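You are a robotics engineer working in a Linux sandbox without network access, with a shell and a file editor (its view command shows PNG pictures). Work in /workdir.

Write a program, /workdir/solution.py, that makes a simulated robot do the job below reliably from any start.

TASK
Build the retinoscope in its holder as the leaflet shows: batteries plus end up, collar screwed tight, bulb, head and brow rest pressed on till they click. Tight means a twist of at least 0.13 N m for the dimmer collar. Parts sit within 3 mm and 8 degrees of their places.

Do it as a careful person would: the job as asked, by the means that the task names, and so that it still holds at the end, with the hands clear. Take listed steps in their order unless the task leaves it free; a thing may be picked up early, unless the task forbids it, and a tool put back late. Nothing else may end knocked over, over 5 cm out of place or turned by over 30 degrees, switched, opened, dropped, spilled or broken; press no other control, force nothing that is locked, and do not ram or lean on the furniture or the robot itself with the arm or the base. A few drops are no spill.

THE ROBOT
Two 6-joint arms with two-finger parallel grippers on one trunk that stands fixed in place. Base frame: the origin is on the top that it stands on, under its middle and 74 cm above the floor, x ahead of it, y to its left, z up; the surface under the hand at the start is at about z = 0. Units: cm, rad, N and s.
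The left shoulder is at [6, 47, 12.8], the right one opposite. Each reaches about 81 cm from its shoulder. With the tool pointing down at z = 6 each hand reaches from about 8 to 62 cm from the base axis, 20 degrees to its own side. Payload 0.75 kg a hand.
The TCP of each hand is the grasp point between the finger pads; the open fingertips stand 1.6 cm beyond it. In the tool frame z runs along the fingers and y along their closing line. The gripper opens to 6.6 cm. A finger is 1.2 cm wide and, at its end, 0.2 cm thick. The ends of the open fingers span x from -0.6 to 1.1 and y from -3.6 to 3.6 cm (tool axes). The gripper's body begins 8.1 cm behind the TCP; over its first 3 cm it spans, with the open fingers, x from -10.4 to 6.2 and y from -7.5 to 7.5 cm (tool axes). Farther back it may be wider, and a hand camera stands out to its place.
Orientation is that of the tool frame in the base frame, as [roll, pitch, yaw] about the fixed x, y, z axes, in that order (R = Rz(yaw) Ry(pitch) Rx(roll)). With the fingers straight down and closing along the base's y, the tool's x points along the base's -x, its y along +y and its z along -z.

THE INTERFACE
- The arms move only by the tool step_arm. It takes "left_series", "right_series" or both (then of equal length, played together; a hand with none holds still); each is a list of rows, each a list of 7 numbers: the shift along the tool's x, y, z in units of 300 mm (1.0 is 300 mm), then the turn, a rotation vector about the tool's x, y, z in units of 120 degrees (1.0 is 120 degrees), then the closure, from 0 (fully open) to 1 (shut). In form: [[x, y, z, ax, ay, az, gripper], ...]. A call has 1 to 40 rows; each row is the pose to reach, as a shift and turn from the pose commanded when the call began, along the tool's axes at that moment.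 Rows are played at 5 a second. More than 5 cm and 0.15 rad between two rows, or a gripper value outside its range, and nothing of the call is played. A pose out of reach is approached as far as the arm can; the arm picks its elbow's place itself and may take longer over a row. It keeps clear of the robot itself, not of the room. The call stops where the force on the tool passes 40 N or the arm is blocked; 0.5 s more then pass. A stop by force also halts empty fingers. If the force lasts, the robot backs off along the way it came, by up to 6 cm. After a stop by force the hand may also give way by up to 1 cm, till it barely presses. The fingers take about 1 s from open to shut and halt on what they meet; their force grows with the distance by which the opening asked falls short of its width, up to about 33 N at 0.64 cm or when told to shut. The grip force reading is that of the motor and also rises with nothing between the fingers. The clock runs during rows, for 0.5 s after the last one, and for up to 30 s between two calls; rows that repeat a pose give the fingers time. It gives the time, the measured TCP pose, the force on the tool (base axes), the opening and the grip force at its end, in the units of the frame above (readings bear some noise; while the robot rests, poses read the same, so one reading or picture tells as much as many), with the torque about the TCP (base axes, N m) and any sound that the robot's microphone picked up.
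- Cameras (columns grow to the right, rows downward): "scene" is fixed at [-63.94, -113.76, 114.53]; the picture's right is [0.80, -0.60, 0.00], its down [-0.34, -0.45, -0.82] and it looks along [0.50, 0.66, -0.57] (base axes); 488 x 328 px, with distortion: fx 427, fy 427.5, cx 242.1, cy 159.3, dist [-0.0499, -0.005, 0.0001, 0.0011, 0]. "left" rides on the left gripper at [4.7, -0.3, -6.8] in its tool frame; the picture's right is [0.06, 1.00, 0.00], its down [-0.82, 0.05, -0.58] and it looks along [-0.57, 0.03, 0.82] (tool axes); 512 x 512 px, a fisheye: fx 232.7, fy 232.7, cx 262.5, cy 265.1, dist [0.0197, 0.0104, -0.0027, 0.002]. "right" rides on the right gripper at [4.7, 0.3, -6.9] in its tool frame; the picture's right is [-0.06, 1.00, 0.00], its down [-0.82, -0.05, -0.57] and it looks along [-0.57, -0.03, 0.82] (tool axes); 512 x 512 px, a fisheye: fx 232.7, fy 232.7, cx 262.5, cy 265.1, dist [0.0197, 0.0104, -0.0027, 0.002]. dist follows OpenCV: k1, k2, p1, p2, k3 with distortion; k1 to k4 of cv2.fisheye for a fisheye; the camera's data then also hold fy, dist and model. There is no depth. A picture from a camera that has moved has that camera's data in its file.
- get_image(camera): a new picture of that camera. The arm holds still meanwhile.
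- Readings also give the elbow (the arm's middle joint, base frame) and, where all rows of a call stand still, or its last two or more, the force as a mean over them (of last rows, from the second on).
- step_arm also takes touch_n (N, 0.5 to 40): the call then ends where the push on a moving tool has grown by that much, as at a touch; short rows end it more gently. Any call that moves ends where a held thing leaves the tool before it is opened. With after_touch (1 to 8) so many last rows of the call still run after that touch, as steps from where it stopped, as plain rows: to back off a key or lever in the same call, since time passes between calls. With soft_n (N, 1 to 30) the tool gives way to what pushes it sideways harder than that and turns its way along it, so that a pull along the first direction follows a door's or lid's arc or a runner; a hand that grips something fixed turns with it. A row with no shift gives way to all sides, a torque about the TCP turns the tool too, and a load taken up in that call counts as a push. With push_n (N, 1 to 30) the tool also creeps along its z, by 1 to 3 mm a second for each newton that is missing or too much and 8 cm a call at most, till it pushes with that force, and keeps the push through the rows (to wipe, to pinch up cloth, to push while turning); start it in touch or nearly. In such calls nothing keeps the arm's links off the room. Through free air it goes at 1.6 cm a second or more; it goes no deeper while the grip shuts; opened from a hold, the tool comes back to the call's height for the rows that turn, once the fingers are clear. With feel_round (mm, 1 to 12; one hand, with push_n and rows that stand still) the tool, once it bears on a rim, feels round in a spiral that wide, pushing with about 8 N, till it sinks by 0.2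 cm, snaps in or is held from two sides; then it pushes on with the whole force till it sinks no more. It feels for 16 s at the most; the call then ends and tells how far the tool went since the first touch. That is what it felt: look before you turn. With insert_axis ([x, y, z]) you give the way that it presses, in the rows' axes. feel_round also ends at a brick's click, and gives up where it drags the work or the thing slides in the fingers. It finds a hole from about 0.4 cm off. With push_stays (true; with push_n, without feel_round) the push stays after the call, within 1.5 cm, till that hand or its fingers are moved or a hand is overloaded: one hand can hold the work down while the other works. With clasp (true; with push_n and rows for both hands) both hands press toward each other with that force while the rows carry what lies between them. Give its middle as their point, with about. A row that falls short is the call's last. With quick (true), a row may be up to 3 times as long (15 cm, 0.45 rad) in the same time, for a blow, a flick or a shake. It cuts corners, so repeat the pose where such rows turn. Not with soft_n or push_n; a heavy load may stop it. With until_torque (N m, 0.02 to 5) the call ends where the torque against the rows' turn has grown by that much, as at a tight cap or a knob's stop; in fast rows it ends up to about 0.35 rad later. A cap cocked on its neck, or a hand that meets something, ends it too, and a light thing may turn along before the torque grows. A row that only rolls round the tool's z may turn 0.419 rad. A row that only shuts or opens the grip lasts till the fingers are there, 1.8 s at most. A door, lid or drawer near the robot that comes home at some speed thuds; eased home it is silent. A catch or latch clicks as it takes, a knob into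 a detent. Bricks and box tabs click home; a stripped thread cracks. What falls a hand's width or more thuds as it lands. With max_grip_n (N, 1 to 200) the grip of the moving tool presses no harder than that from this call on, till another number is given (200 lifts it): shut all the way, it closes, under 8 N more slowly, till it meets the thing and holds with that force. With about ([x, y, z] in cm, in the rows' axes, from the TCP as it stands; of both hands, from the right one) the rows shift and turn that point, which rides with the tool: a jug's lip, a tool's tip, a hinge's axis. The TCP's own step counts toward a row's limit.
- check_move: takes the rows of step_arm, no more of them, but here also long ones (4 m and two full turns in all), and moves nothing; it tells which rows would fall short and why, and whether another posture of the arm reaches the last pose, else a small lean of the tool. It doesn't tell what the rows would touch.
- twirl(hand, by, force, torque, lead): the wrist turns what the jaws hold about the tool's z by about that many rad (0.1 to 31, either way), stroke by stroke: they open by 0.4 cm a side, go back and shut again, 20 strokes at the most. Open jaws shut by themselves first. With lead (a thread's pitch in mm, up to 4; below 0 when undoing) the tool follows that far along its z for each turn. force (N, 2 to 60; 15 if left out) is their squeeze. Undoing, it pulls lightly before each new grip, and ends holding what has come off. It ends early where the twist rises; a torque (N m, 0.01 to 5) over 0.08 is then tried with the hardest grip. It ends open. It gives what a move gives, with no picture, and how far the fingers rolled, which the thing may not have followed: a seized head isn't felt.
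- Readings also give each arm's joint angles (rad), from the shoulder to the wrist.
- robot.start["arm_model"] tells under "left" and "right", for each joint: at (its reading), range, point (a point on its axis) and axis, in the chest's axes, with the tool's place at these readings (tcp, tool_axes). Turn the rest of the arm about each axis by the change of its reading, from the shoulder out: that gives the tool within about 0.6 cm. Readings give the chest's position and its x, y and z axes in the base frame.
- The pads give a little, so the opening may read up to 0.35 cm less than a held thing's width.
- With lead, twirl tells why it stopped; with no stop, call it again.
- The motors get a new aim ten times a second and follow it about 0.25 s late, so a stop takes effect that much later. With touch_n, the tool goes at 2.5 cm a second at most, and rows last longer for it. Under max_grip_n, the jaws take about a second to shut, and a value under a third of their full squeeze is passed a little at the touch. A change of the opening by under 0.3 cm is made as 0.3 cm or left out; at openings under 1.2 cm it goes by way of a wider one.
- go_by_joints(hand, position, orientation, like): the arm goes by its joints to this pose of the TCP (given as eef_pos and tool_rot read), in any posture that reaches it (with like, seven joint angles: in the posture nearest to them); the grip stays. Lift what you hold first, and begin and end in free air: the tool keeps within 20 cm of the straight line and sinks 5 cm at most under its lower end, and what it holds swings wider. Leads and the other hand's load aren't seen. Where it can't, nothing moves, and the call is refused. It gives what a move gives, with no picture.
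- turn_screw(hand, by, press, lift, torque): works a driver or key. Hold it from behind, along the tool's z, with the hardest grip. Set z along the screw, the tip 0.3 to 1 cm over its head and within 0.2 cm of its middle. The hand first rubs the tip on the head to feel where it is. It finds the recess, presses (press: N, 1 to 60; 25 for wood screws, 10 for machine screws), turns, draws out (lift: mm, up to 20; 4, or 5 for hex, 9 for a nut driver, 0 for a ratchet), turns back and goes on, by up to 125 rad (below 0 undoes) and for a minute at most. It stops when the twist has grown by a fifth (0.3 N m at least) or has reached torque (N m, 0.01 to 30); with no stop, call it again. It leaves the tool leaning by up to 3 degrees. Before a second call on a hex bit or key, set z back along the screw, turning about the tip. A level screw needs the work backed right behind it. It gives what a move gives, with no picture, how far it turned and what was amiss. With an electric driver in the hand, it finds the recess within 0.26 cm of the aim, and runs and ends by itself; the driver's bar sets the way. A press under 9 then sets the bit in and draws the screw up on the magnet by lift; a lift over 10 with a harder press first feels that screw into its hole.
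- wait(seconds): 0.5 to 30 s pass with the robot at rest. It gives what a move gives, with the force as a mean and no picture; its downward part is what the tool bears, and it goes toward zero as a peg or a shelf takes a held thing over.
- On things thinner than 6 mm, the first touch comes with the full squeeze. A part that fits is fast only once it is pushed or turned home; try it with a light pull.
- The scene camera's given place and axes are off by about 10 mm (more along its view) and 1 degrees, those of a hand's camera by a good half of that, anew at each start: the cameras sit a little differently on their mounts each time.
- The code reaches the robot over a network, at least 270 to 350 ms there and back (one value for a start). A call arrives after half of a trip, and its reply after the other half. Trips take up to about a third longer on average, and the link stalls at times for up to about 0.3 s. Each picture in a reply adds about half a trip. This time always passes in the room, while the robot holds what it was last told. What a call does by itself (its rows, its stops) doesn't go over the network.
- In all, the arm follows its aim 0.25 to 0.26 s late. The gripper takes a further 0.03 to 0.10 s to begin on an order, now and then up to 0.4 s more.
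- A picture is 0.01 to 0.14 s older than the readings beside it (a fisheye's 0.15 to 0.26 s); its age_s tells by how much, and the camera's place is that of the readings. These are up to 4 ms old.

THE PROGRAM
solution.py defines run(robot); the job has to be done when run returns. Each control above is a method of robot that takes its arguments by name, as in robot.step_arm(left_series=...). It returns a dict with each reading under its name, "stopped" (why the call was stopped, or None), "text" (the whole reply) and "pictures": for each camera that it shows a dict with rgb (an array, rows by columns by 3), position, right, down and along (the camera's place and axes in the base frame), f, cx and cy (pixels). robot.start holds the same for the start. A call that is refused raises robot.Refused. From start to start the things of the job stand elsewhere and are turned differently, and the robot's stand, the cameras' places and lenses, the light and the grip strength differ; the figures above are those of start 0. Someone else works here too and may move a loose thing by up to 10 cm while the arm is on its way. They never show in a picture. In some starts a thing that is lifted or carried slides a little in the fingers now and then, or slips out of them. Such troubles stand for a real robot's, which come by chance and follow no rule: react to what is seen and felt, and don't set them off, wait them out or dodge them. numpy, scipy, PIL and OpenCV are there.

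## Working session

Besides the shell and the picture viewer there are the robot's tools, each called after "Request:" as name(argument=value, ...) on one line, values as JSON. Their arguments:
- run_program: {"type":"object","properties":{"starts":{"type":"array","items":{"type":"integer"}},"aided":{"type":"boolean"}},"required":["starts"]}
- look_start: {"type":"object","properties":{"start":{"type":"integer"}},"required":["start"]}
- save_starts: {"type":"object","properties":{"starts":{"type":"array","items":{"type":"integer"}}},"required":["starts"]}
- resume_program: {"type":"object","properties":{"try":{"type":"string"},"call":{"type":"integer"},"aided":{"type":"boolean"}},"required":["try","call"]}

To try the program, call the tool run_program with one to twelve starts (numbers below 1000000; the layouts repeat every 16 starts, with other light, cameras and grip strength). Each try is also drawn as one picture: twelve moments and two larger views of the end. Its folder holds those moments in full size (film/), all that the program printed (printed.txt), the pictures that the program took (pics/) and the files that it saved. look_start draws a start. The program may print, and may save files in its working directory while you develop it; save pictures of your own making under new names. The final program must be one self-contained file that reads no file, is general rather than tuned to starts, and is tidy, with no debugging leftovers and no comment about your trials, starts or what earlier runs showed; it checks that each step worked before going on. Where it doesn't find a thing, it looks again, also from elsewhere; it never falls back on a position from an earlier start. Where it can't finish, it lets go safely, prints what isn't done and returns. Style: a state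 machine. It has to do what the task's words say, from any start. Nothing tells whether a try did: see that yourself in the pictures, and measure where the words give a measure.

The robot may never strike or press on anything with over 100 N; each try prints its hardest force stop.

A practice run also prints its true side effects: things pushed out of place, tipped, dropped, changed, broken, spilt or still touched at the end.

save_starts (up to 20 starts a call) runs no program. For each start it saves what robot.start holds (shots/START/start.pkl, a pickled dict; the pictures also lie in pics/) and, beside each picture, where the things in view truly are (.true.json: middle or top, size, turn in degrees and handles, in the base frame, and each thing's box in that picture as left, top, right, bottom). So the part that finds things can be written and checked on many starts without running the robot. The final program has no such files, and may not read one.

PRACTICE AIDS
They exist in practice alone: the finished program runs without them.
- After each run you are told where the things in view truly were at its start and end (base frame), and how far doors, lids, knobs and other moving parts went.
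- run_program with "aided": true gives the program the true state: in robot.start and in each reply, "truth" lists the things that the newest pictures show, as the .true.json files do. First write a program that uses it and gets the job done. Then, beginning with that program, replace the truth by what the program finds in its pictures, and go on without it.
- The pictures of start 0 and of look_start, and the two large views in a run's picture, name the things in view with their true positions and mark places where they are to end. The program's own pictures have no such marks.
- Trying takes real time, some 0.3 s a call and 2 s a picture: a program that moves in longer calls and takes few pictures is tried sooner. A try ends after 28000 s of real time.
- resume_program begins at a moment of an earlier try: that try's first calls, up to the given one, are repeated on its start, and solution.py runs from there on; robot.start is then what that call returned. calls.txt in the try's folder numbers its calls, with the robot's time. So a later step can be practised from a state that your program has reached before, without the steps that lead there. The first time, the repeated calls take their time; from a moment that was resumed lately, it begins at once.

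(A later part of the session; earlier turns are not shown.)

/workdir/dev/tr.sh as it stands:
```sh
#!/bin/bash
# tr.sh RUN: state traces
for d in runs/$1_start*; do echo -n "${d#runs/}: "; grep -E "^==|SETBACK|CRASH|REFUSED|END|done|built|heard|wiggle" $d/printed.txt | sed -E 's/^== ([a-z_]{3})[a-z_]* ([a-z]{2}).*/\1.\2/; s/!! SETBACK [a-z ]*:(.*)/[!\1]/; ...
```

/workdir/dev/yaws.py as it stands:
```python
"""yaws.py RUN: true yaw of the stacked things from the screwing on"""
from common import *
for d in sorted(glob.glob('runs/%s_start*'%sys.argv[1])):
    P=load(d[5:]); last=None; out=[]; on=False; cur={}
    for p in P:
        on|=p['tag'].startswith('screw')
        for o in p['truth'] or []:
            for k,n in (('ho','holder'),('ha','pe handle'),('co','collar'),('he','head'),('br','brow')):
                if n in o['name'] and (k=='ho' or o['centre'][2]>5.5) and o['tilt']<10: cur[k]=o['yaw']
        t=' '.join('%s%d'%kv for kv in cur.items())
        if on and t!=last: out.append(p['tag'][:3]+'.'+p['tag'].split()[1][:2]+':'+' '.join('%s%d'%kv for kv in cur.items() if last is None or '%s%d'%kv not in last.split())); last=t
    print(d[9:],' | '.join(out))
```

```bash
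cd /workdir && bash dev/tr.sh 028 1500; python3 dev/yaws.py 028
```

```text
028_start1: sea.ha HA ~ chk BA ~ chk loc.ba pic.ba [! the fingers did not get round it] rec.ba sea.ba loc.ba pic.ba [! the fingers did not get round it] rec.ba sea.ba loc.ba pic.ba [! the fingers did not get round it] rec.ba sea.ba loc.ba pic.ba [! the fingers did not get round it] rec.ba sea.ba loc.ba pic.ba [! the fingers did not get round it] rec.ba sea.ba loc.ba pic.ba [! the fingers did not get round it] rec.ba sea.ba loc.ba pic.ba [! the fingers did not get round it] rec.ba sea.ba loc.ba pic.ba [! the fingers did not get round it] rec.ba sea.ba loc.ba pic.ba [! the fingers did not get round it] rec.ba sea.ba loc.ba pic.ba [! the fingers did not get round it] rec.ba sea.ba loc.ba pic.ba [! the fingers did not get round it] rec.ba sea.ba loc.ba pic.ba [! the fingers did not get round it] rec.ba sea.ba loc.ba pic.ba [! the fingers did not get round it] rec.ba sea.ba loc.ba pic.ba [! the fingers did not get round it] Not done: battery, collar, bulb, sleeve, head, brow rest END t1558 

028_start10: sea.ha HA ~~ chk BA ~ chk BA ~ chk CO chk scr.co BU chk pre.bu <snap> chk loc.sl pic.sl [! the fingers did not get round it] rec.sl sea.sl SL ~ chk HE ~ chk pre.he <snap> chk BR-stage BR chk pre.br <snap> chk The retinoscope is built. END t1322 

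028_start11: sea.ha HA ~ chk BA ~ chk BA ~ chk CO ~ chk scr.co BU-stage BU <snap> chk SL ~ chk HE chk pre.he <snap> chk BR-stage BR wit.br car.br set.br BR <thud> chk [! not in its place] pic.br [! not held as it should be] rec.br chk [! not in its place] pic.br [! not held as it should be] rec.br chk [! not in its place] pic.br [! not where it was] chk [! not in its place] pic.br [! not where it was] chk [! not in its place] pic.br [! not held as it should be] rec.br chk [! not in its place] pic.br [! not held as it should be] rec.br chk [! not in its place] pic.br [! not held as it should be] Not done: brow rest END t1657 

028_start12: sea.ha HA ~ chk loc.ba pic.ba [! another part has been moved] sea.ba BA ~ chk BA ~ chk CO ~ chk scr.co BU-stage BU <snap> chk SL ~ chk HE chk pre.he <snap> chk loc.br pic.br [! the right hand did not get to its place] rec.br sea.br loc.br pic.br [! the right hand did not get to its place] rec.br sea.br loc.br pic.br [! the right hand did not get to its place] rec.br sea.br loc.br pic.br [! the right hand did not get to its place] rec.br sea.br REFUSED row 1 steps farther than a row can; nothing moved [array([[ 0.08,  0.02,  0.08, -0.06,  0.  ,  0.15,  0.  ], [! row 1 steps farther than a row can; nothing moved] rec.br sea.br loc.br pic.br [! the right hand did not get to its place] rec.br sea.br loc.br pic.br [! the right hand did not get to its place] rec.br sea.br loc.br pic.br [! the right hand did not get to its place] rec.br sea.br loc.br pic.br [! the right hand did not get to its place] rec.br sea.br loc.br pic.br [! the right hand did not get to its place] rec.br sea.br loc.br pic.br [! the right hand did not get to its place] rec.br sea.br loc.br pic.br [! the right hand did not get to its place] rec.br sea.br loc.br pic.br [!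 the right hand did not get to its place] rec.br sea.br loc.br pic.br [! the right hand did not get to its place] Not done: brow rest END t2130 

028_start13: sea.ha HA ~ chk BA ~ chk BA ~ chk CO chk scr.co BU ~ <snap> chk SL ~ chk HE-stage HE ~ chk pre.he <snap> chk BR chk pre.br <snap> chk The retinoscope is built. END t1209 

028_start15: sea.ha HA ~ chk loc.ba pic.ba car.ba [! the left hand did not get to its place] rec.ba sea.ba BA ~ chk BA ~ chk CO ~ chk scr.co BU <snap> chk SL ~ chk HE ~ chk pre.he <snap> chk BR ~~~~ chk pre.br <snap> chk The retinoscope is built. END t1308 

028_start4: sea.ha HA ~ chk BA ~ chk loc.ba [! another part has been moved] sea.ba BA ~ chk CO ~ chk scr.co BU ~ <snap> chk SL ~ chk HE ~ chk pre.he <snap> chk BR-stage BR ~~~~~~~~ chk pre.br <snap> chk The retinoscope is built. END t1325 

028_start7: sea.ha HA-stage HA ~~ chk BA ~ chk BA ~ chk CO ~~ chk scr.co BU <thud> chk [! not seen on the instrument] sea.bu BU-stage BU ~ <snap> chk SL ~ chk HE ~ chk pre.he <snap> chk BR-stage BR ~~~~~~~~ chk pre.br <snap> chk The retinoscope is built. END t1599 

028_start8: sea.ha HA-stage loc.ha [! not where it was] sea.ha loc.ha pic.ha [! not held as it should be] rec.ha sea.ha loc.ha [! the right hand did not get to its place] rec.ha sea.ha loc.ha [! the right hand did not get to its place] rec.ha sea.ha loc.ha loc.ha [! the right hand did not get to its place] rec.ha sea.ha REFUSED row 1 steps farther than a row can; nothing moved [array([[ 0.07,  0.01,  0.06, -0.04,  0.  ,  0.11,  0.  ], [! row 1 steps farther than a row can; nothing moved] rec.ha sea.ha loc.ha [! the right hand did not get to its place] rec.ha sea.ha loc.ha [! the right hand did not get to its place] rec.ha sea.ha [! not seen on the table] sea.ha [! not seen on the table] sea.ha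 loc.ha [! the right hand did not get to its place] rec.ha sea.ha loc.ha [! not where it was] sea.ha loc.ha [! the right hand did not get to its place] rec.ha sea.ha loc.ha [! not where it was] Not done: handle, battery, battery, collar, bulb, sleeve, head, brow rest END t1093 

028_start9: sea.ha HA ~ chk BA ~ chk BA ~ chk loc.co pic.co [! not held as it should be] rec.co set.co CO chk scr.co BU <snap> chk SL ~ chk HE ~ <thud> chk [! not seen on the instrument] sea.he HE-stage loc.he pic.he [! not where it was] HE-stage HE ~ chk pre.he <snap> chk BR-stage BR chk pre.br <snap> chk The retinoscope is built. END t1658 

start1 
start10 scr.co:ho-95 ha-155 co-26 | loc.bu:co-16 | ins.sl:ha-153 co-14 | car.he:he-90 | car.he:he-95 | ins.he:ha-154 co-15 | che.he:he-93 | car.br:br-92 | che.br:br-94
start11 scr.co:ho-60 ha-178 co112 | loc.bu:ha176 co111 | ins.bu:co112 | che.sl:co111 | car.he:he-92 | car.he:he-60 | ins.he:co112 | che.he:he-58 | che.he:ha177
start12 scr.co:ho42 ha-78 co22 | loc.bu:ha-82 co17 | ins.bu:ha-81 co18 | che.bu:ha-78 co22 | car.he:he-86 | car.he:he42
start13 scr.co:ho48 ha107 co-39 | loc.bu:ha104 co-37 | ins.bu:ha105 co-36 | che.bu:ha108 co-33 | car.he:he50 | che.he:he54 | car.br:br49 | ins.br:br48 | che.br:ha107 br50 | che.br:br49
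start15 scr.co:ho131 ha-168 co146 | loc.bu:ha-173 co154 | che.bu:ha-168 co159 | ins.sl:ha-169 co158 | car.he:he132 | car.br:br131 | ins.br:ha-168 co159 he134 br132 | che.br:he133
start4 scr.co:ho-44 ha75 co146 | loc.bu:ha71 co151 | ins.bu:ha72 co152 | che.bu:ha73 co153 | car.he:he-45 | che.he:ha74 co154 | car.br:br-45 | ins.br:ha76 co156 he-43
start7 scr.co:ho23 ha81 co106 | loc.bu:ha79 co119 | che.bu:ha81 co121 | car.he:he-91 | car.he:he23 | ins.he:he24 | che.he:co120 | che.he:co121 he23 | car.br:br-157 | ins.br:he24 | che.br:br-156
start8 
start9 scr.co:ho51 ha-70 co5 | loc.bu:ho50 ha-74 co11 | ins.bu:co12 | che.bu:ha-73 | ins.he:ha-72 co13 | che.he:co14 | car.he:he50 | ins.he:ha-71 he51 | che.he:he52 | car.br:br51 | che.br:ha-72 co13 he51 | che.br:co14 he52 br52
```

```bash
cd /workdir && grep -n "" runs/028_start1/printed.txt | awk -F: '$1>60 && $1<135' | cut -c1-190 | sed -n '1,80p'
```

```text
61:== check battery t241 call 104
62:  #23 r arm 0.05/0.2 marks [0.47 0.35] w6.61
63:  #24 r arm 0.14/0.2 marks [0.47 0.37] w6.61
64:  sticks out -0.52
65:  battery light [13 12] False
66:== locate battery t253 call 109
67:  #25 r arm 0.14/0.1 marks [0.64 0.00] w6.61
68:  #26 r arm 0.12/0.1 marks [0.49 0.49] w6.61
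69:  found 0.37 0.71 battery [8.0 -27.6 1.4] y-2 t89 /y178 t90 err [-0.13 -0.01 0.11]
70:== pick battery t266 call 113
71:  leg r 87/18->-41/-69 w2.6 c4.0 final
72:  #27 r arm 0.14/0.2 marks [0.47 0.48] w3.91
73:     refit 0.03/0.4 0.40 battery [8.0 -27.6 1.4] y-1 t89 /y178 t90 err [-0.15 -0.02 0.11]
74:     approach [-0.03 -0.01 0.28] 0.3
75:      ~284  right hand out of reach, approached as far as the arm can: row 2 (row 2: the arm would meet the robot's body; short by 0.4 cm and 0.0 rad)
76:     glide [-0.04 -0.30 1.01] 0.3 F[1 0 4]
77:!! SETBACK battery: the fingers did not get round it
78:== recover battery t284 call 122
79:== search battery t292 call 126
80:  #28 l arm 0.07/0.2 marks [0.62 0.37] w6.61
81:  #29 l arm 0.04/0.3 marks [0.54 0.37] w6.61
82:  #30 l arm 0.07/0.1 marks [0.52 0.40] w6.61
83:  #31 r arm 0.08/0.1 marks [0.59 0.50] w6.61
84:  #32 r arm 0.11/0.1 marks [0.61 0.45] w6.61
85:  #33 r arm 0.15/0.2 marks [0.59 0.67] w6.61
86:  #34 r arm 0.04/0.1 marks [0.59 0.57] w6.61
87:  #35 r arm 0.08/0.1 marks [0.56 0.00] w6.61
88:  parts sleeve [17.4 -16.6 2.3] t0 0.53 | battery [8.0 -27.6 1.3] t90 0.33 | head [5.2 -13.1 2.1] t91 0.50 | bulb [10.4 -12.7 1.4] t90 0.54 | brow rest [12.4 -19.6 1.5] t89 0.42 | collar 
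89:== locate battery t334 call 145
90:  #36 r arm 0.15/0.2 marks [0.51 0.45] w6.61
91:  #37 r arm 0.06/0.1 marks [0.68 0.00] w6.61
92:  found 0.37 0.64 battery [8.0 -27.6 1.3] y-2 t90 /y178 t90 err [-0.15 -0.02 0.05]
93:== pick battery t356 call 149
94:  leg r 87/19->-44/-69 w2.6 c4.1 final
95:  #38 r arm 0.15/0.2 marks [0.49 0.45] w3.91
96:     refit 0.04/0.3 0.40 battery [8.0 -27.6 1.3] y-1 t90 /y178 t90 err [-0.14 0.01 0.05]
97:      ~374  right hand out of reach, approached as far as the arm can: row 2 (row 2: the arm would meet the robot's body; short by 0.4 cm and 0.0 rad)
98:      ~375  right hand out of reach, approached as far as the arm can: row 2 (row 2: the arm would meet the robot's body; short by 0.5 cm and 0.0 rad)
99:     approach [-0.03 -0.35 0.75] 0.2
100:      ~377  right hand out of reach, approached as far as the arm can: row 2 (row 2: the arm would meet the robot's body; short by 0.5 cm and 0.0 rad)
101:     glide [-0.03 -0.63 1.49] 0.2 F[0 -0 4]
102:!! SETBACK battery: the fingers did not get round it
103:== recover battery t377 call 158
104:== search battery t386 call 162
105:  #39 l arm 0.07/0.2 marks [0.54 0.34] w6.61
106:  #40 l arm 0.09/0.5 marks [0.53 0.35] w6.61
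107:  #41 l arm 0.08/0.2 marks [0.52 0.29] w6.61
108:  #42 r arm 0.10/0.1 marks [0.56 0.53] w6.61
109:  #43 r arm 0.09/0.2 marks [0.56 0.45] w6.61
110:  #44 r arm 0.10/0.1 marks [0.51 0.56] w6.61
111:  #45 r arm 0.05/0.1 marks [0.50 0.41] w6.61
112:  #46 r arm 0.14/0.2 marks [0.56 0.44] w6.61
113:  parts sleeve [17.4 -16.7 2.3] t0 0.50 | battery [8.0 -27.6 1.3] t90 0.38 | head [5.2 -13.1 2.1] t91 0.51 | bulb [10.4 -12.7 1.4] t90 0.51 | brow rest [12.3 -19.6 1.5] t89 0.47 | collar
114:== locate battery t432 call 181
115:  #47 r arm 0.07/0.1 marks [0.47 0.52] w6.61
116:  #48 r arm 0.09/0.1 marks [0.64 0.00] w6.61
117:  found 0.37 0.74 battery [8.0 -27.6 1.3] y-2 t90 /y178 t90 err [-0.12 -0.03 0.04]
118:== pick battery t452 call 185
119:  leg r 87/19->-49/-69 w2.6 c4.1 final
120:  #49 r arm 0.16/0.2 marks [0.49 0.48] w3.91
121:     refit 0.04/0.2 0.39 battery [8.0 -27.6 1.3] y-1 t90 /y178 t90 err [-0.13 0.01 0.04]
122:      ~469  right hand out of reach, approached as far as the arm can: row 2 (row 2: the arm would meet the robot's body; short by 0.5 cm and 0.0 rad)
123:      ~471  right hand out of reach, approached as far as the arm can: row 2 (row 2: the arm would meet the robot's body; short by 0.5 cm and 0.0 rad)
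124:     approach [0.06 -0.33 0.70] 0.2
125:      ~472  right hand out of reach, approached as far as the arm can: row 2 (row 2: the arm would meet the robot's body; short by 0.4 cm and 0.0 rad)
126:     glide [0.05 -0.62 1.43] 0.2 F[-0 -1 4]
127:!! SETBACK battery: the fingers did not get round it
128:== recover battery t472 call 194
129:== search battery t481 call 198
130:  #50 l arm 0.07/0.2 marks [0.47 0.31] w6.61
131:  #51 l arm 0.14/0.2 marks [0.47 0.35] w6.61
132:  #52 r arm 0.16/0.2 marks [0.71 0.36] w6.61
133:  #53 r arm 0.13/0.2 marks [0.51 0.45] w6.61
134:  #54 r arm 0.16/0.2 marks [0.55 0.47] w6.61
```

```bash
cd /workdir && cat src/e_plan.py; cat dev/view.py | head -40
```

```text
# ---------------------------------------------------------------- planning

# Where pads may bear on a part: from and to along its axis, and its width across y and x (one for a round place).
GRIPS = {'handle': [(5.0, 10.8, (3.2,))], 'battery': [(2.0, 4.8, (2.6,))], 'sleeve': [(0.0, 3.0, (2.8,))],
         'collar': [(1.5, 3.0, (1.7,)), (0.0, 1.2, (3.84,))], 'bulb': [(1.0, 2.4, (1.16,))],
         'head': [(3.0, 6.8, (2.45, 3.0))], 'brow rest': [(0.7, 1.7, (1.4, 4.4))]}
# How a part may be put down to be taken anew, as turns about its x and y, and the risk that it then falls or rolls.
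STANCES = {'handle': [(0, 0, 0), (0, 90, 4)], 'battery': [(0, 0, 0), (90, 0, 1.5)], 'sleeve': [(0, 0, 0), (90, 0, 1.5)],
           'collar': [(0, 0, 0), (120, 0, 2)], 'bulb': [(90, 0, 0)], 'brow rest': [(90, 0, 0), (-90, 0, 0), (0, 0, 4)],
           'head': [(92, 0, 0), (-90, 0, 0), (0, 90, 0), (0, -90, 0), (0, 0, 3)]}
STAGES = [(28, -3), (29, -14), (30, 8), (27, -25), (8, -4), (29, 18), (16, -32), (10, 18)]
HOVER, REGRASP, STUCK = 6.0, 2.5, 60.0

FINGER_SKIN = np.vstack([FINGERS[1][0].skin(0.55), FINGERS[1][1].skin(1.3)])
BULK_SKIN = np.vstack([s.skin(spacing) for s, spacing in zip(PALM + [LENS_BLOCK], (1.7, 2.4, 1.7, 1.3))])
TIP_SKIN = FINGER_SKIN[FINGER_SKIN[:, 2] > -0.5]
BULK_CORNERS = np.vstack([s.corners for s in PALM + [LENS_BLOCK]])


def finger_points(widths, points=FINGER_SKIN):
    right = points + np.asarray(widths, float)[:, None, None] * EY / 2
    return np.concatenate([right, right * [1, -1, 1]], 1)


def raised(poses, height):
    poses = poses.copy()
    poses[..., 2, 3] += height
    return poses


def room_for(points, bodies, within=3.0):
    """For each set of points, how far it stays from the table and the bodies."""
    flat = points.reshape(-1, 3)
    return np.min([flat[:, 2]] + [b.distance(flat, within) for b in bodies], axis=0).reshape(points.shape[:-1]).min(-1)


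def above_table(tools, widths):
    tips = spread(tools, finger_points(widths, FINGER_TIP[:4]))
    return (tips[..., 2].min(-1) > 0.05) & (spread(tools, BULK_CORNERS)[..., 2].min(-1) > 0.6)


def arm_points(hand, q):
    """Points along the middle of the upper arm and the forearm."""
    _, (shoulder, _, elbow, wrist, _, _), _ = hand.chain(q)
    s = np.linspace(0, 1, 9)[:, None]
    return np.vstack([shoulder + s * (elbow - shoulder), elbow + s * (wrist - elbow)])


def resting(kind, R, x, y, floor=0.0):
    """The part turned by R, with its middle over x, y, standing on floor."""
    body = Body(kind)
    middle = R @ body.middle
    return pose([x - middle[0], y - middle[1], floor - (body.corners @ R[2]).min()], R)


def grasps(kind, T):
    """Tool poses in the part's frame that pinch it from above as it is at T, with their widths and costs."""
    upright = abs(T[2, 2]) > 0.9 and kind != 'brow rest'
    level = heading_of(T[2]) if abs(T[2, 2]) < 0.998 else 0.0
    poses, spans, costs = [np.zeros((0, 4, 4))], [], []
    for low, high, widths in GRIPS[kind]:
        heights = np.r_[np.linspace(high - 0.2, max(low + 0.3, high - 2.1), 4), [low + 0.8] * (high - low > 5)]
        depths = (0.3, 0.75, 1.1) if upright else (0.3, 0.7, 1.0, 1.15, 1.28, 1.4)
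        height, depth = (a.reshape(-1, 1) for a in np.meshgrid(heights, depths))
        line = np.arange(low, high, 0.05)[:, None] * EZ
        for k, heading in enumerate(level + np.arange(0, 360, 15) if len(widths) == 1 else (0, 90, 180, 270)):
            for lean in range(-180, 180, 10 if upright else 5):
                R = tool_axes(heading, lean)
                if abs(T[2, :3] @ R[:, 1]) < (0.15 if len(widths) == 1 else 0.4) and T[2, :3] @ R[:, 2] < -0.62:
                    places = height * EZ - 0.33 * R[:, 0] - depth * R[:, 2]
                    x, _, z = np.moveaxis((line - places[:, None]) @ R, -1, 0)
                    contact = 0.05 * ((z < 1.55) & (z > -1.0) & (abs(x - 0.33) < 0.48 + 0.25 * (1.6 - z))).sum(1)
                    poses.append(np.array([pose(p, R) for p in places]))
                    spans += [widths[k % len(widths)]] * len(places)
                    costs += list(1.5 * dearth(contact, 0.5, 1.9) + 0.2 * depth[:, 0])
    keep = np.isfinite(costs)
    return np.concatenate(poses)[keep], np.array(spans)[keep], np.array(costs)[keep]


class Leg:
    """One carry of a part by one hand: the grasps and goals that there are, and the best of them."""

    def __init__(self, hand, part, start, choices, goals, entry, others, tight):
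        self.hand, self.part, self.start, self.goals, self.others = hand, part, start, goals, others
        self.final, self.held = entry > 0, hand.load is part and start is part.T
        self.play, self.least = (0.6, -0.08) if tight else (1.3, 0.05)
        poses, widths, costs = choices
        if not self.held:
            picks = start @ poses
            costs = costs + hand.strain(picks) + hand.strain(raised(picks, 4)) / 2 + 1.5 * (1 + picks[:, 2, 2])
            keep = np.isfinite(costs + hand.strain(picks @ pose([0, 0, -HOVER]))) & above_table(picks, widths)
            poses, widths, costs = poses[keep], widths[keep], costs[keep]
        self.poses, self.widths = poses, widths
        places = goals @ poses[:, None]
        self.costs = costs[:, None] + hand.strain(places) + hand.strain(raised(places, entry + 2.5)) / 2
        self.costs += 4 * (1 + places[..., 2, 2]) + 0.6 * self.final * dearth(-places[..., 2, 0], -1.1, 0.3)
        self.costs[(abs(places[..., 2, 1]) > 0.2) | (places[..., 2, 2] > -0.3)] = np.inf
        self.cost = self.costs.min(initial=np.inf)

    def ends(self, grasps, goals):
        return np.concatenate([self.start @ self.poses[grasps], self.goals[goals] @ self.poses[grasps]])

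    def tip_cost(self, grasps, goals):
        """What it costs that the fingertips come close to the part's own steps or to other things."""
        widths, tools = self.widths[grasps], self.ends(grasps, goals)
        own = spread(self.poses[grasps], finger_points(widths + 0.5, TIP_SKIN))
        own = Body(self.part.kind, pose()).distance(own.reshape(-1, 3), 0.3).reshape(len(grasps), -1).min(1)
        points = np.concatenate([finger_points(widths + play, TIP_SKIN) for play in (0, self.play)], 1)
        room = room_for(spread(tools, np.tile(points, (2, 1, 1))), self.others, 0.3).reshape(2, -1)
        return dearth(own, 0.1, 0.24) + dearth(room[0], self.least, 0.3), dearth(room[1], self.least, 0.3)

    def hand_cost(self, grasps, goals):
        """What it costs that the rest of the hand and the arm come close to things, at the two ends and near them."""
        costs = []
        for tool, backs in zip(self.ends(grasps, goals), ((1.5, 3.5, HOVER), ())):
            fingers, arm = finger_points(self.widths[grasps] + self.play)[0], arm_points(self.hand, self.hand.solve(tool))
            way = np.array([raised(tool, 1.5), raised(tool, 4)] + [tool @ pose([0, 0, -back]) for back in backs])
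            own = np.linalg.norm(carry(tool, PALM[2].corners)[:, None] - arm[9:], axis=-1).min()
            costs.append(dearth(room_for(carry(tool, fingers[fingers[:, 2] < -0.5]), self.others, 0.6), self.least + 0.1, 0.6)
                         + dearth(room_for(carry(tool, BULK_SKIN), self.others, 1.6), 0.6, 1.6)
                         + dearth(room_for(spread(way, np.vstack([fingers, BULK_SKIN])), self.others, 0.6).min(), self.least, 0.6)
                         + dearth(min(own, room_for(arm[3:], self.others, 7)), 4, 6))
        return costs

    def choose(self, bound):
        """Try the cheapest grasps against the things around, till the best one is known or costs more than bound."""
        picked, placed = np.zeros(len(self.costs), int), np.zeros(self.costs.shape, int)
        for _ in range(120):
            if not self.cost < bound:
                break
            goals = self.costs.argmin(1)
            best = self.costs[np.arange(len(goals)), goals]
            order = np.argsort(best)[:(best < bound).sum()]
            level = placed[order, goals[order]]
            if level[0] == 2:
                self.grasp, self.width, self.goal = self.poses[order[0]], self.widths[order[0]], self.goals[goals[order[0]]]
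                return self.cost
            batch, test = (order[:1], self.hand_cost) if level[0] else (order[level == 0][:250], self.tip_cost)
            at_start, at_goal = test(batch, goals[batch])
            at_start = np.where(self.held, 0, at_start)
            self.costs[batch] += np.where(picked[batch] <= level[0], at_start, 0)[:, None]
            self.costs[batch, goals[batch]] += at_goal
            picked[batch], placed[batch, goals[batch]] = np.maximum(picked[batch], level[0] + 1), level[0] + 1
            if level[0] and not np.isfinite(at_start):
                self.costs[(abs(self.poses - self.poses[batch]).max((1, 2)) < 0.5)
                           & (abs(self.poses - self.poses[batch])[:, :3, :3].max((1, 2)) < 0.01)] = np.inf
            elif not level[0]:
                self.costs[batch[np.isinf(at_goal)]] = np.inf
                self.costs[batch] += np.where(placed[batch] == 0, at_goal[:, None], 0)
                placed[batch] = np.maximum(placed[batch], 1)
            self.cost = self.costs.min()
        return np.inf


def cheapest(legs, bound=STUCK):
    best = None
    for leg in sorted(legs, key=lambda leg: leg.cost):
        if leg.choose(bound) < bound:
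            best, bound = leg, leg.cost
    return best


def stagings(part, others, hands):
    """Sets of poses in which the part could be put down on the bare table, with the risk of that."""
    def effort(spot):
        return sum(np.linalg.norm(hand.shoulder[:2] - spot) for hand in hands) / len(hands)

    stances = [(about(EX, rx) @ about(EY, ry), risk) for rx, ry, risk in STANCES[part.kind]]
    for R, risk in stances + [(part.T[:3, :3], 15)]:
        extent = np.linalg.norm(((part.corners - part.middle) @ R.T)[:, :2], axis=1).max()
        spots = [spot for spot in STAGES if min(b.distance(np.array([[*spot, 0.5]]), 9)[0] for b in others) > extent + 2]
        yaws = [0] if R[2, 2] > 0.999 and FOLDS.get(part.kind) != 1 else range(0, 360, 30)
        for (x, y), yaw in itertools.product(spots[:2] + sorted(spots[2:], key=effort)[:1], yaws):
            yield twins(part.kind, resting(part.kind, about(EZ, yaw) @ R, x, y), keyed=False), risk


def plan(hands, part, goals, entry, others, direct=True, tight=False):
    """The next leg on the part's way to one of the goals: direct, or to the table for a better grasp."""
    takers = [h for h in hands if h.load is part]
    if takers:
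        choices = inv(takers[0].hold)[None], np.array([takers[0].width + 0.15]), np.zeros(1)
    else:
        takers, choices = hands, grasps(part.kind, part.T)
    best = cheapest([Leg(h, part, part.T, choices, goals, entry, others, tight) for h in takers if direct])
    bound = best.cost if best else np.inf
    if bound < REGRASP + 1.5:
        return best
    options, known = [], {}
    for stage, risk in stagings(part, others, takers):
        firsts = [Leg(h, part, part.T, choices, stage, 0, others, tight) for h in takers]
        if np.isfinite(min(leg.cost for leg in firsts)):
            attitude = tuple(stage[0][2, :3].round(2))
            if attitude not in known:
                known[attitude] = grasps(part.kind, stage[0])
            seconds = [Leg(h, part, stage[0], known[attitude], goals, entry, others, False) for h in hands]
            stuck = STUCK + angle(stage[0][:3, 2], EZ)
            least = risk + min(leg.cost for leg in firsts) / 2 + min(stuck, *(leg.cost for leg in seconds))
            options.append((least, len(options), risk, firsts, seconds, stuck))
    tried = 0
    for least, _, risk, firsts, seconds, stuck in sorted(options):
        if least + REGRASP > bound or bound < STUCK and tried > 5 or tried > 20:
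            break
        first = cheapest(firsts)
        if first:
            second, tried = cheapest(seconds), tried + 1
            total = REGRASP + risk + first.cost / 2 + (second.cost if second else stuck)
            if total < bound:
                best, bound, first.then = first, total, second
    return best or (None if tight else plan(hands, part, goals, entry, others, direct, True))
"""view.py RUN idx [half] [size] [ncols] [before]: pictures with the believed scene drawn in"""
from common import *
exec(source('abc'))
P=load(sys.argv[1]); idx=eval(sys.argv[2]); a=sys.argv[3:]+['']*5; half=int(a[0] or 150); size=int(a[1] or 400); n=int(a[2] or 4); ims=[]
for i in idx:
    p=P[i]; v=View(p); T,scene=p['before'] if a[3]=='b' else (p['T'],p['scene']); v.T=T; c=eval(a[4] or '(258,215)')
    im=overlay(v,[],c,half,size)
    if a[3]!='n': wire(im,v,[Body(k,T) for k,T in scene if k not in('mast','leaflet','backdrop','board') and v.faces(Body(k,T))],c,half,size)
    cv2.putText(im,f"{i} {p['tag']}",(4,14),0,0.5,(0,0,255),1,cv2.LINE_AA); ims.append(im)
cv2.imwrite('tmp/m.png',grid(ims,min(n,len(ims))))
```

```bash
cd /workdir && for s in 12 8 15 10 9 11 7 4 13; do echo "--- $s"; grep -n -B3 -A1 -E "out of reach" runs/028_start$s/printed.txt | grep -E "out of reach|leg|==" | cut -c1-260 | awk '!x[substr($0,index($0,"hand"),60)]++' | head -8; done; grep -h "out of reach" runs/02[4-7]*/printed.txt | cut -c1-220 | head
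```

```text
--- 12
315-== pick brow rest t1064 call 460
316-  leg r -178/0->59/0 w4.4 c0.9 stage t89 [28 -4]
317:      ~1077  right hand out of reach, approached as far as the arm can: row 3 (row 3: the arm would meet the robot's body; short by 0.4 cm and 0.087 rad)
334-== pick brow rest t1145 call 488
335-  leg r -178/0->59/0 w4.4 c0.9 stage t89 [28 -4]
336:      ~1157  right hand out of reach, approached as far as the arm can: row 4 (row 4: the arm would meet the robot's body; short by 0.6 cm and 0.14 rad)
353-== pick brow rest t1225 call 515
354-  leg r -178/0->59/0 w4.4 c0.9 stage t89 [28 -4]
--- 8
64-== locate handle t311 call 113
66:      ~338  right hand out of reach, approached as far as the arm can: row 4 (row 4: the arm would meet the robot's body; short by 0.8 cm and 0.14 rad)
78-== locate handle t384 call 135
79:      ~399  right hand out of reach, approached as far as the arm can: row 12 (row 12: the arm would meet the robot's body; short by 0.6 cm and 0.052 rad)
96-== locate handle t484 call 161
97:      ~490  right hand out of reach, approached as far as the arm can: row 3 (row 3: the arm would meet the robot's body; short by 1.8 cm and 0.0 rad)
107:      ~537  right hand out of reach, approached as far as the arm can: row 39 (row 39: the arm would meet the robot's body; short by 0.7 cm and 0.052 rad)
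132-== locate handle t583 call 199
--- 15
--- 10
--- 9
--- 11
--- 7
--- 4
--- 13
      ~203  right hand out of reach, approached as far as the arm can: row 3 (row 3: the arm is stretched; short by 0.3 cm and 0.0 rad)
      ~226 {'push_n': 6, 'feel_round': 4} right hand out of reach, approached as far as the arm can: row 3 (row 3: the arm is stretched; short by 0.0 cm and 0.0 rad) | the right went: [-0.07, -0.23, -0.19]
      ~238  right hand out of reach, approached as far as the arm can: row 5 (row 5: the arm is stretched; short by 0.3 cm and 0.0 rad)
      ~246  right hand out of reach, approached as far as the arm can: row 1 (row 1: the arm is stretched; short by 0.3 cm and 0.0 rad)
      ~256  right hand out of reach, approached as far as the arm can: row 2 (row 2: the arm is stretched; short by 0.3 cm and 0.0 rad)
      ~279 {'push_n': 6, 'feel_round': 4} right hand out of reach, approached as far as the arm can: row 3 (row 3: the arm is stretched; short by 0.0 cm and 0.0 rad) | the right went: [0.07, 0.04, -0.1]
      ~2127 {'push_n': 2} left hand out of reach, approached as far as the arm can: row 2 (row 2: joint 6 at its end (1 is at the shoulder); short by 0.0 cm and 0.017 rad)
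```

```bash
cd /workdir && grep -n -E "PALM|LENS_BLOCK|FINGERS|mast" src/b_shapes.py | head -20; sed -n 1,220p src/b_shapes.py | sed -n '95,220p'
```

```text
208:FINGERS = {side: [Solid(FINGER_TIP * [1, side, 1], 'hand', spacing=0.15), Solid(FINGER_ROOT * [1, side, 1], 'hand', exact=False)]
210:PALM = [Solid(block((-2.4, 2.4), (-7.5, 7.5), (-11.5, -8.1)), 'hand'),
214:LENS_BLOCK = Solid(block((2.4, 6.2), (-1.2, 1.2), (-9.5, -6.8)), 'hand')
215:SHAPES['mast'] = [Solid(disc(4.5, 0, 5.0), 'hand'),
    def __init__(self, kind, T=None, solids=None):
        self.kind, self.T = kind, T
        self.solids = SHAPES[kind] if solids is None else solids
        self.corners = np.vstack([s.corners for s in self.solids])
        self.middle = (self.corners.min(0) + self.corners.max(0)) / 2
        self.radius = np.linalg.norm(self.corners - self.middle, axis=1).max()

    @property
    def centre(self):
        return carry(self.T, self.middle)

    @property
    def axis(self):
        return self.T[:3, 2]

    def distance(self, points, within=3.0):
        """How far the points lie outside, as far as that is less than within."""
        distance = np.full(len(points), float(within))
        near = np.flatnonzero(((points - self.centre) ** 2).sum(1) < (self.radius + within) ** 2)
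        local = carry(inv(self.T), points[near])
        for s in self.solids:
            close = ((local > s.corners.min(0) - within) & (local < s.corners.max(0) + within)).all(1)
            distance[near[close]] = np.minimum(distance[near[close]], s.distance(local[close]))
        return distance


METALS = ('chrome', 'knurl', 'even facet', 'odd facet')
# The span of each paint in log brightness, log red/green and log blue/green, against the table's colour.
COLOURS = {
    'room': [(-3.0, 1.0), (-2.0, 2.0), (-2.0, 2.0)],
    'table': [(-0.9, 0.3), (-0.025, 0.015), (-0.02, 0.015)],
    'wood': [(-0.7, 0.45), (0.10, 0.2), (-0.33, -0.16)],
    'rim': [(-1.5, -0.4), (0.05, 0.2), (-0.38, -0.1)],
    'teal': [(-1.1, -0.2), (-0.4, -0.14), (0.10, 0.22)],
    'slate': [(-1.8, -0.7), (-0.5, -0.25), (0.13, 0.25)],
    'hole': [(-3.0, -1.1), (-0.35, 0.1), (-0.1, 0.3)],
    **dict.fromkeys(METALS, [(-2.2, 0.7), (-0.02, 0.17), (-0.26, 0.08)]),
    'green': [(-2.0, -0.1), (-0.9, -0.25), (-0.65, -0.15)],
    'yellow': [(-1.2, 0.3), (0.18, 0.42), (-1.4, -0.55)],
    'white': [(-0.5, 0.7), (0.02, 0.09), (-0.04, 0.04)],
    'blue': [(-2.0, 0.0), (-0.7, -0.15), (0.35, 0.85)],
    'red': [(-1.4, 0.0), (0.42, 1.2), (-0.25, 0.05)],
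    'black': [(-2.7, -0.75), (-0.02, 0.09), (-0.08, 0.08)],
    'brass': [(-1.2, 0.35), (0.16, 0.42), (-1.1, -0.45)],
    'glass': [(-0.3, 0.4), (0.05, 0.15), (-0.25, -0.05)],
    'grey': [(-0.9, 0.25), (0.0, 0.04), (0.035, 0.09)],
    'steel': [(-0.9, 0.4), (0.01, 0.06), (-0.02, 0.05)],
    'hand': [(-3.0, -0.8), (-0.1, 0.15), (-0.15, 0.15)],
}
PAINT = {name: i for i, name in enumerate(COLOURS)}
SPANS = np.array(list(COLOURS.values()), np.float32)
DARK = SPANS[:, 0, 1] < -0.6


def on_face(points, y, z):
    """Points made along z, set on the face that looks along y."""
    return np.c_[points[:, 0], y + np.sign(y) * points[:, 2], z + points[:, 1]]


def at(points, x, y):
    return points + [x, y, 0]


def softened(w, d, r, r_left, z0, z1, bevel):
    return np.vstack([prism(oblong(w - 2 * inset, d - 2 * inset, r - inset, r_left - inset), z0 + rise, z1 - rise)
                      for inset, rise in bevel * np.array([(1, 0), (0.3, 0.3), (0, 1)])])


def faceted(normal):
    """Paints that differ from one mirroring face of a six-sided prism to the next."""
    return 'chrome' if abs(normal[2]) > 0.5 else METALS[2 + round(heading_of(normal) / 60) % 2]


def seat_ring(r, x, y):
    return [Solid(at(disc(r + 0.29, 0.8, 1.15), x, y), 'steel'), Solid(at(disc(r, 1.15, 1.155), x, y), 'wood')]


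SHAPES = {
    'holder': [Solid(prism(oblong(11.97, 10.97, 1.2), 0.05, 1.05), 'slate', 'teal', 0.5),
               Solid(disc(2.72, 1.05, 3.4), 'slate', 'teal'),
               Solid(prism(hexagon(3.27), 3.4, 3.405), 'hole')],
    'board': [Solid(prism(oblong(19, 19, 1.0), 0, 0.8), 'rim', 'wood', 0.6),
              *seat_ring(1.95, -6, 6), *seat_ring(1.4, 0, 0), *seat_ring(1.4, 6, 0),
              Solid(at(disc(0.8, 0.8, 1.6), -6, 0), 'steel'), Solid(at(disc(0.73, 0.8, 1.7), -6, -6), 'steel'),
              Solid(at(disc(0.55, 0.8, 2.8), 6, 6), 'steel'),
              Solid(at(prism(oblong(1.6, 1.0), 0.8, 1.4), 5.5, -6), 'steel')],
    'handle': [Solid(prism(hexagon(3.18), 0, 2.1), faceted, spacing=0.15), Solid(disc(1.6, 2.1, 9.8), 'knurl'),
               Solid(disc(1.55, 9.8, 10.8), 'chrome'), Solid(disc(1.38, 10.8, 10.805), 'hole')],
    'battery': [Solid(disc(1.3, 0.06, 3.4), 'green'), Solid(disc(1.29, 3.4, 4.8), 'yellow', 'white'),
                Solid(disc(1.25, 0, 0.06), 'white'), Solid(disc(0.3, 4.8, 5.0), 'white')],
    'collar': [Solid(disc(1.92, 0, 0.9), 'black'), Solid(disc(1.92, 0.9, 1.2), 'red'),
               Solid(np.vstack([disc(1.6, 1.2, 1.3), layer(circle(0.85), 1.45)]), 'chrome'),
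               Solid(disc(0.85, 1.45, 3.0), 'chrome'), Solid(disc(1.6, -0.005, 0), 'red', exact=False)],
    'bulb': [Solid(disc(0.33, 0, 1.0), 'brass'), Solid(disc(0.58, 1.0, 2.4), 'brass'),
             Solid(np.vstack([disc(0.35, 2.4, 2.9), layer(circle(0.17, 16), 3.2)]), 'glass')],
    'sleeve': [Solid(disc(1.4, 0, 3.0), 'blue'), Solid(disc(1.0, 3.0, 3.005), 'hole'), Solid(disc(1.0, -0.005, 0), 'hole')],
    'head': [Solid(disc(0.89, 0, 1.45), 'chrome'), Solid(disc(1.22, 1.45, 2.5), 'black'),
             Solid(prism(oblong(3.0, 2.36, 0.6), 2.5, 6.1), 'black'),
             Solid(prism(oblong(2.8, 2.18, 0.6), 6.1, 6.8), 'black'), Solid(prism(oblong(1.2, 0.6), 6.8, 6.805), 'hole'),
             Solid(on_face(disc(0.5, 0, 0.05), 1.2, 4.9), 'chrome'),
             Solid(on_face(disc(1.0, 0, 0.1), -1.2, 4.9), 'chrome')],
    'brow rest': [Solid(prism(oblong(1.1, 0.55), 0, 0.6), 'steel'),
                  Solid(softened(4.38, 1.41, 0.69, 0.36, 0.6, 1.8, 0.22), 'grey')],
}


def block(x, y, z):
    return np.array([[a, b, c] for a in x for b in y for c in z], float)


# In the tool frame; a finger's y counts from its pad.
FINGER_TIP = np.vstack([block((-0.17, 0.89), (0, 0.02), (1.6,)), block((-1.52, 1.82), (0.28, 1.97), (-3,))])
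FINGER_ROOT = np.vstack([FINGER_TIP[4:], block((-2.3, 2.4), (0.35, 2.8), (-4.8,)), block((-2.3, 2.4), (0.35, 3.0), (-8.1,))])
FINGERS = {side: [Solid(FINGER_TIP * [1, side, 1], 'hand', spacing=0.15), Solid(FINGER_ROOT * [1, side, 1], 'hand', exact=False)]
           for side in (1, -1)}
PALM = [Solid(block((-2.4, 2.4), (-7.5, 7.5), (-11.5, -8.1)), 'hand'),
        Solid(block((-3.2, 3.2), (-3.6, 3.6), (-23.0, -11.5)), 'hand'),
        Solid(np.vstack([block((-10.4, -6.5), (-2.3, 2.3), (-13.0, -10.3)), block((-8.2,), (-2.3, 2.3), (-8.6,)),
                         block((-3.0,), (-2.3, 2.3), (-14.5, -12.0))]), 'hand')]
LENS_BLOCK = Solid(block((2.4, 6.2), (-1.2, 1.2), (-9.5, -6.8)), 'hand')
SHAPES['mast'] = [Solid(disc(4.5, 0, 5.0), 'hand'),
                  Solid(np.vstack([layer(circle(3.5, 12), 5.0), layer(circle(3.5, 12), 11.0)]), 'hand'),
                  Solid(np.vstack([layer(circle(1.8, 12), 10.0), at(layer(circle(1.8, 12), 60.0), -18, 0)]), 'hand')]
SHAPES['leaflet'] = [Solid(np.vstack([block((-0.7, 20), (-24, 24), (0,)), block((8.5, 10.5), (-24, 24), (27,))]), 'room', spacing=9)]
SHAPES['backdrop'] = [Solid(np.vstack([block((39.5, 70), (0,), (0,)), block((34.5, 70), (y,), (0,)), block((49, 70), (0,), (27,)),
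                                       block((44, 70), (y,), (27,))]), 'room', spacing=9) for y in (-28, 28)]
```

```bash
cd /workdir && grep -l check_move exp/*.py; grep -h -A3 "check_move" exp/*.py | head -30; grep -rh "would fall short\|would reach\|fall short" runs/00*/printed.txt | head -5 | cut -c1-400; cat src/a_head.py | sed -n 1,87p
```

```text
exp/e2.py
    # check_move
    R.move(pose([15,-20,22], tool_axes(90,0)))
    for p in ([0,-15,16],[0,-8,16],[2,-5,8],[20,12,15]):
        T = pose(p, tool_axes(90,0))
        rep = robot.check_move(right_series=[R.row(blend(R.cmd,T,k/4)) for k in range(1,5)])
        print(p, rep)
    # friction
    T0 = pose([22,0,20], tool_axes(70,30)); R.move(T0)
[20, 12, 15] {'stopped': None, 'text': 'right hand would fall short: row 4 (row 4: the arm is stretched; short by 4.7 cm and 0.0 rad; no clear posture reaches the last pose from here; it does with the tool turned by [0.524, 0.0, 0.0] rad about the base axes)', 'right hand would fall short': 'row 4 (row 4: the arm is stretched; short by 4.7 cm and 0.0 rad; no clear posture reaches the last pose fro
import itertools

import numpy as np
import cv2
from scipy.spatial import ConvexHull
from scipy.spatial.transform import Rotation

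EX, EY, EZ = np.eye(3)


# ---------------------------------------------------------------- geometry

def unit(v):
    v = np.asarray(v, float)
    return v / (np.linalg.norm(v, axis=-1, keepdims=True) + 1e-12)


def cross(a, b):
    return a[..., [1, 2, 0]] * b[..., [2, 0, 1]] - a[..., [2, 0, 1]] * b[..., [1, 2, 0]]


def turn(vector):
    return cv2.Rodrigues(np.array(vector, float))[0]


def turn_vector(R):
    return Rotation.from_matrix(R).as_rotvec()


def about(axis, degrees):
    return turn(unit(axis) * np.radians(degrees))


def angle(a, b):
    return np.degrees(np.arccos(np.clip(unit(a) @ unit(b), -1, 1)))


def heading_of(v):
    return np.degrees(np.arctan2(v[1], v[0]))


def wrap(degrees, period=360):
    return (degrees + period / 2) % period - period / 2


def swing(a, b):
    """The shortest rotation that takes direction a to direction b."""
    return about(cross(a, b) + 1e-9 * EX, angle(a, b))


def pose(p=(0, 0, 0), R=np.eye(3)):
    T = np.eye(4)
    T[:3, :3], T[:3, 3] = R, p
    return T


def inv(T):
    return pose(-T[:3, :3].T @ T[:3, 3], T[:3, :3].T)


def carry(T, points):
    return np.asarray(points) @ T[:3, :3].T + T[:3, 3]


def shifted(T, d):
    return pose(T[:3, 3] + d, T[:3, :3])


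def turned(T, R, point):
    """T turned by R about a point."""
    return pose(point + R @ (T[:3, 3] - point), R @ T[:3, :3])


def gap(A, B):
    """Distance (cm) and angle (degrees) between two poses."""
    return (np.linalg.norm(A[:3, 3] - B[:3, 3]),
            np.degrees(np.linalg.norm(turn_vector(A[:3, :3].T @ B[:3, :3]))))


def blend(A, B, s):
    w = turn_vector(A[:3, :3].T @ B[:3, :3])
    return pose(A[:3, 3] + s * (B[:3, 3] - A[:3, 3]), A[:3, :3] @ turn(s * w))


def tool_axes(heading, lean=0.0):
    """Fingers down, the camera looking toward heading, the fingers leaning that way."""
    return about(EZ, heading) @ about(EY, 180 - lean)
```

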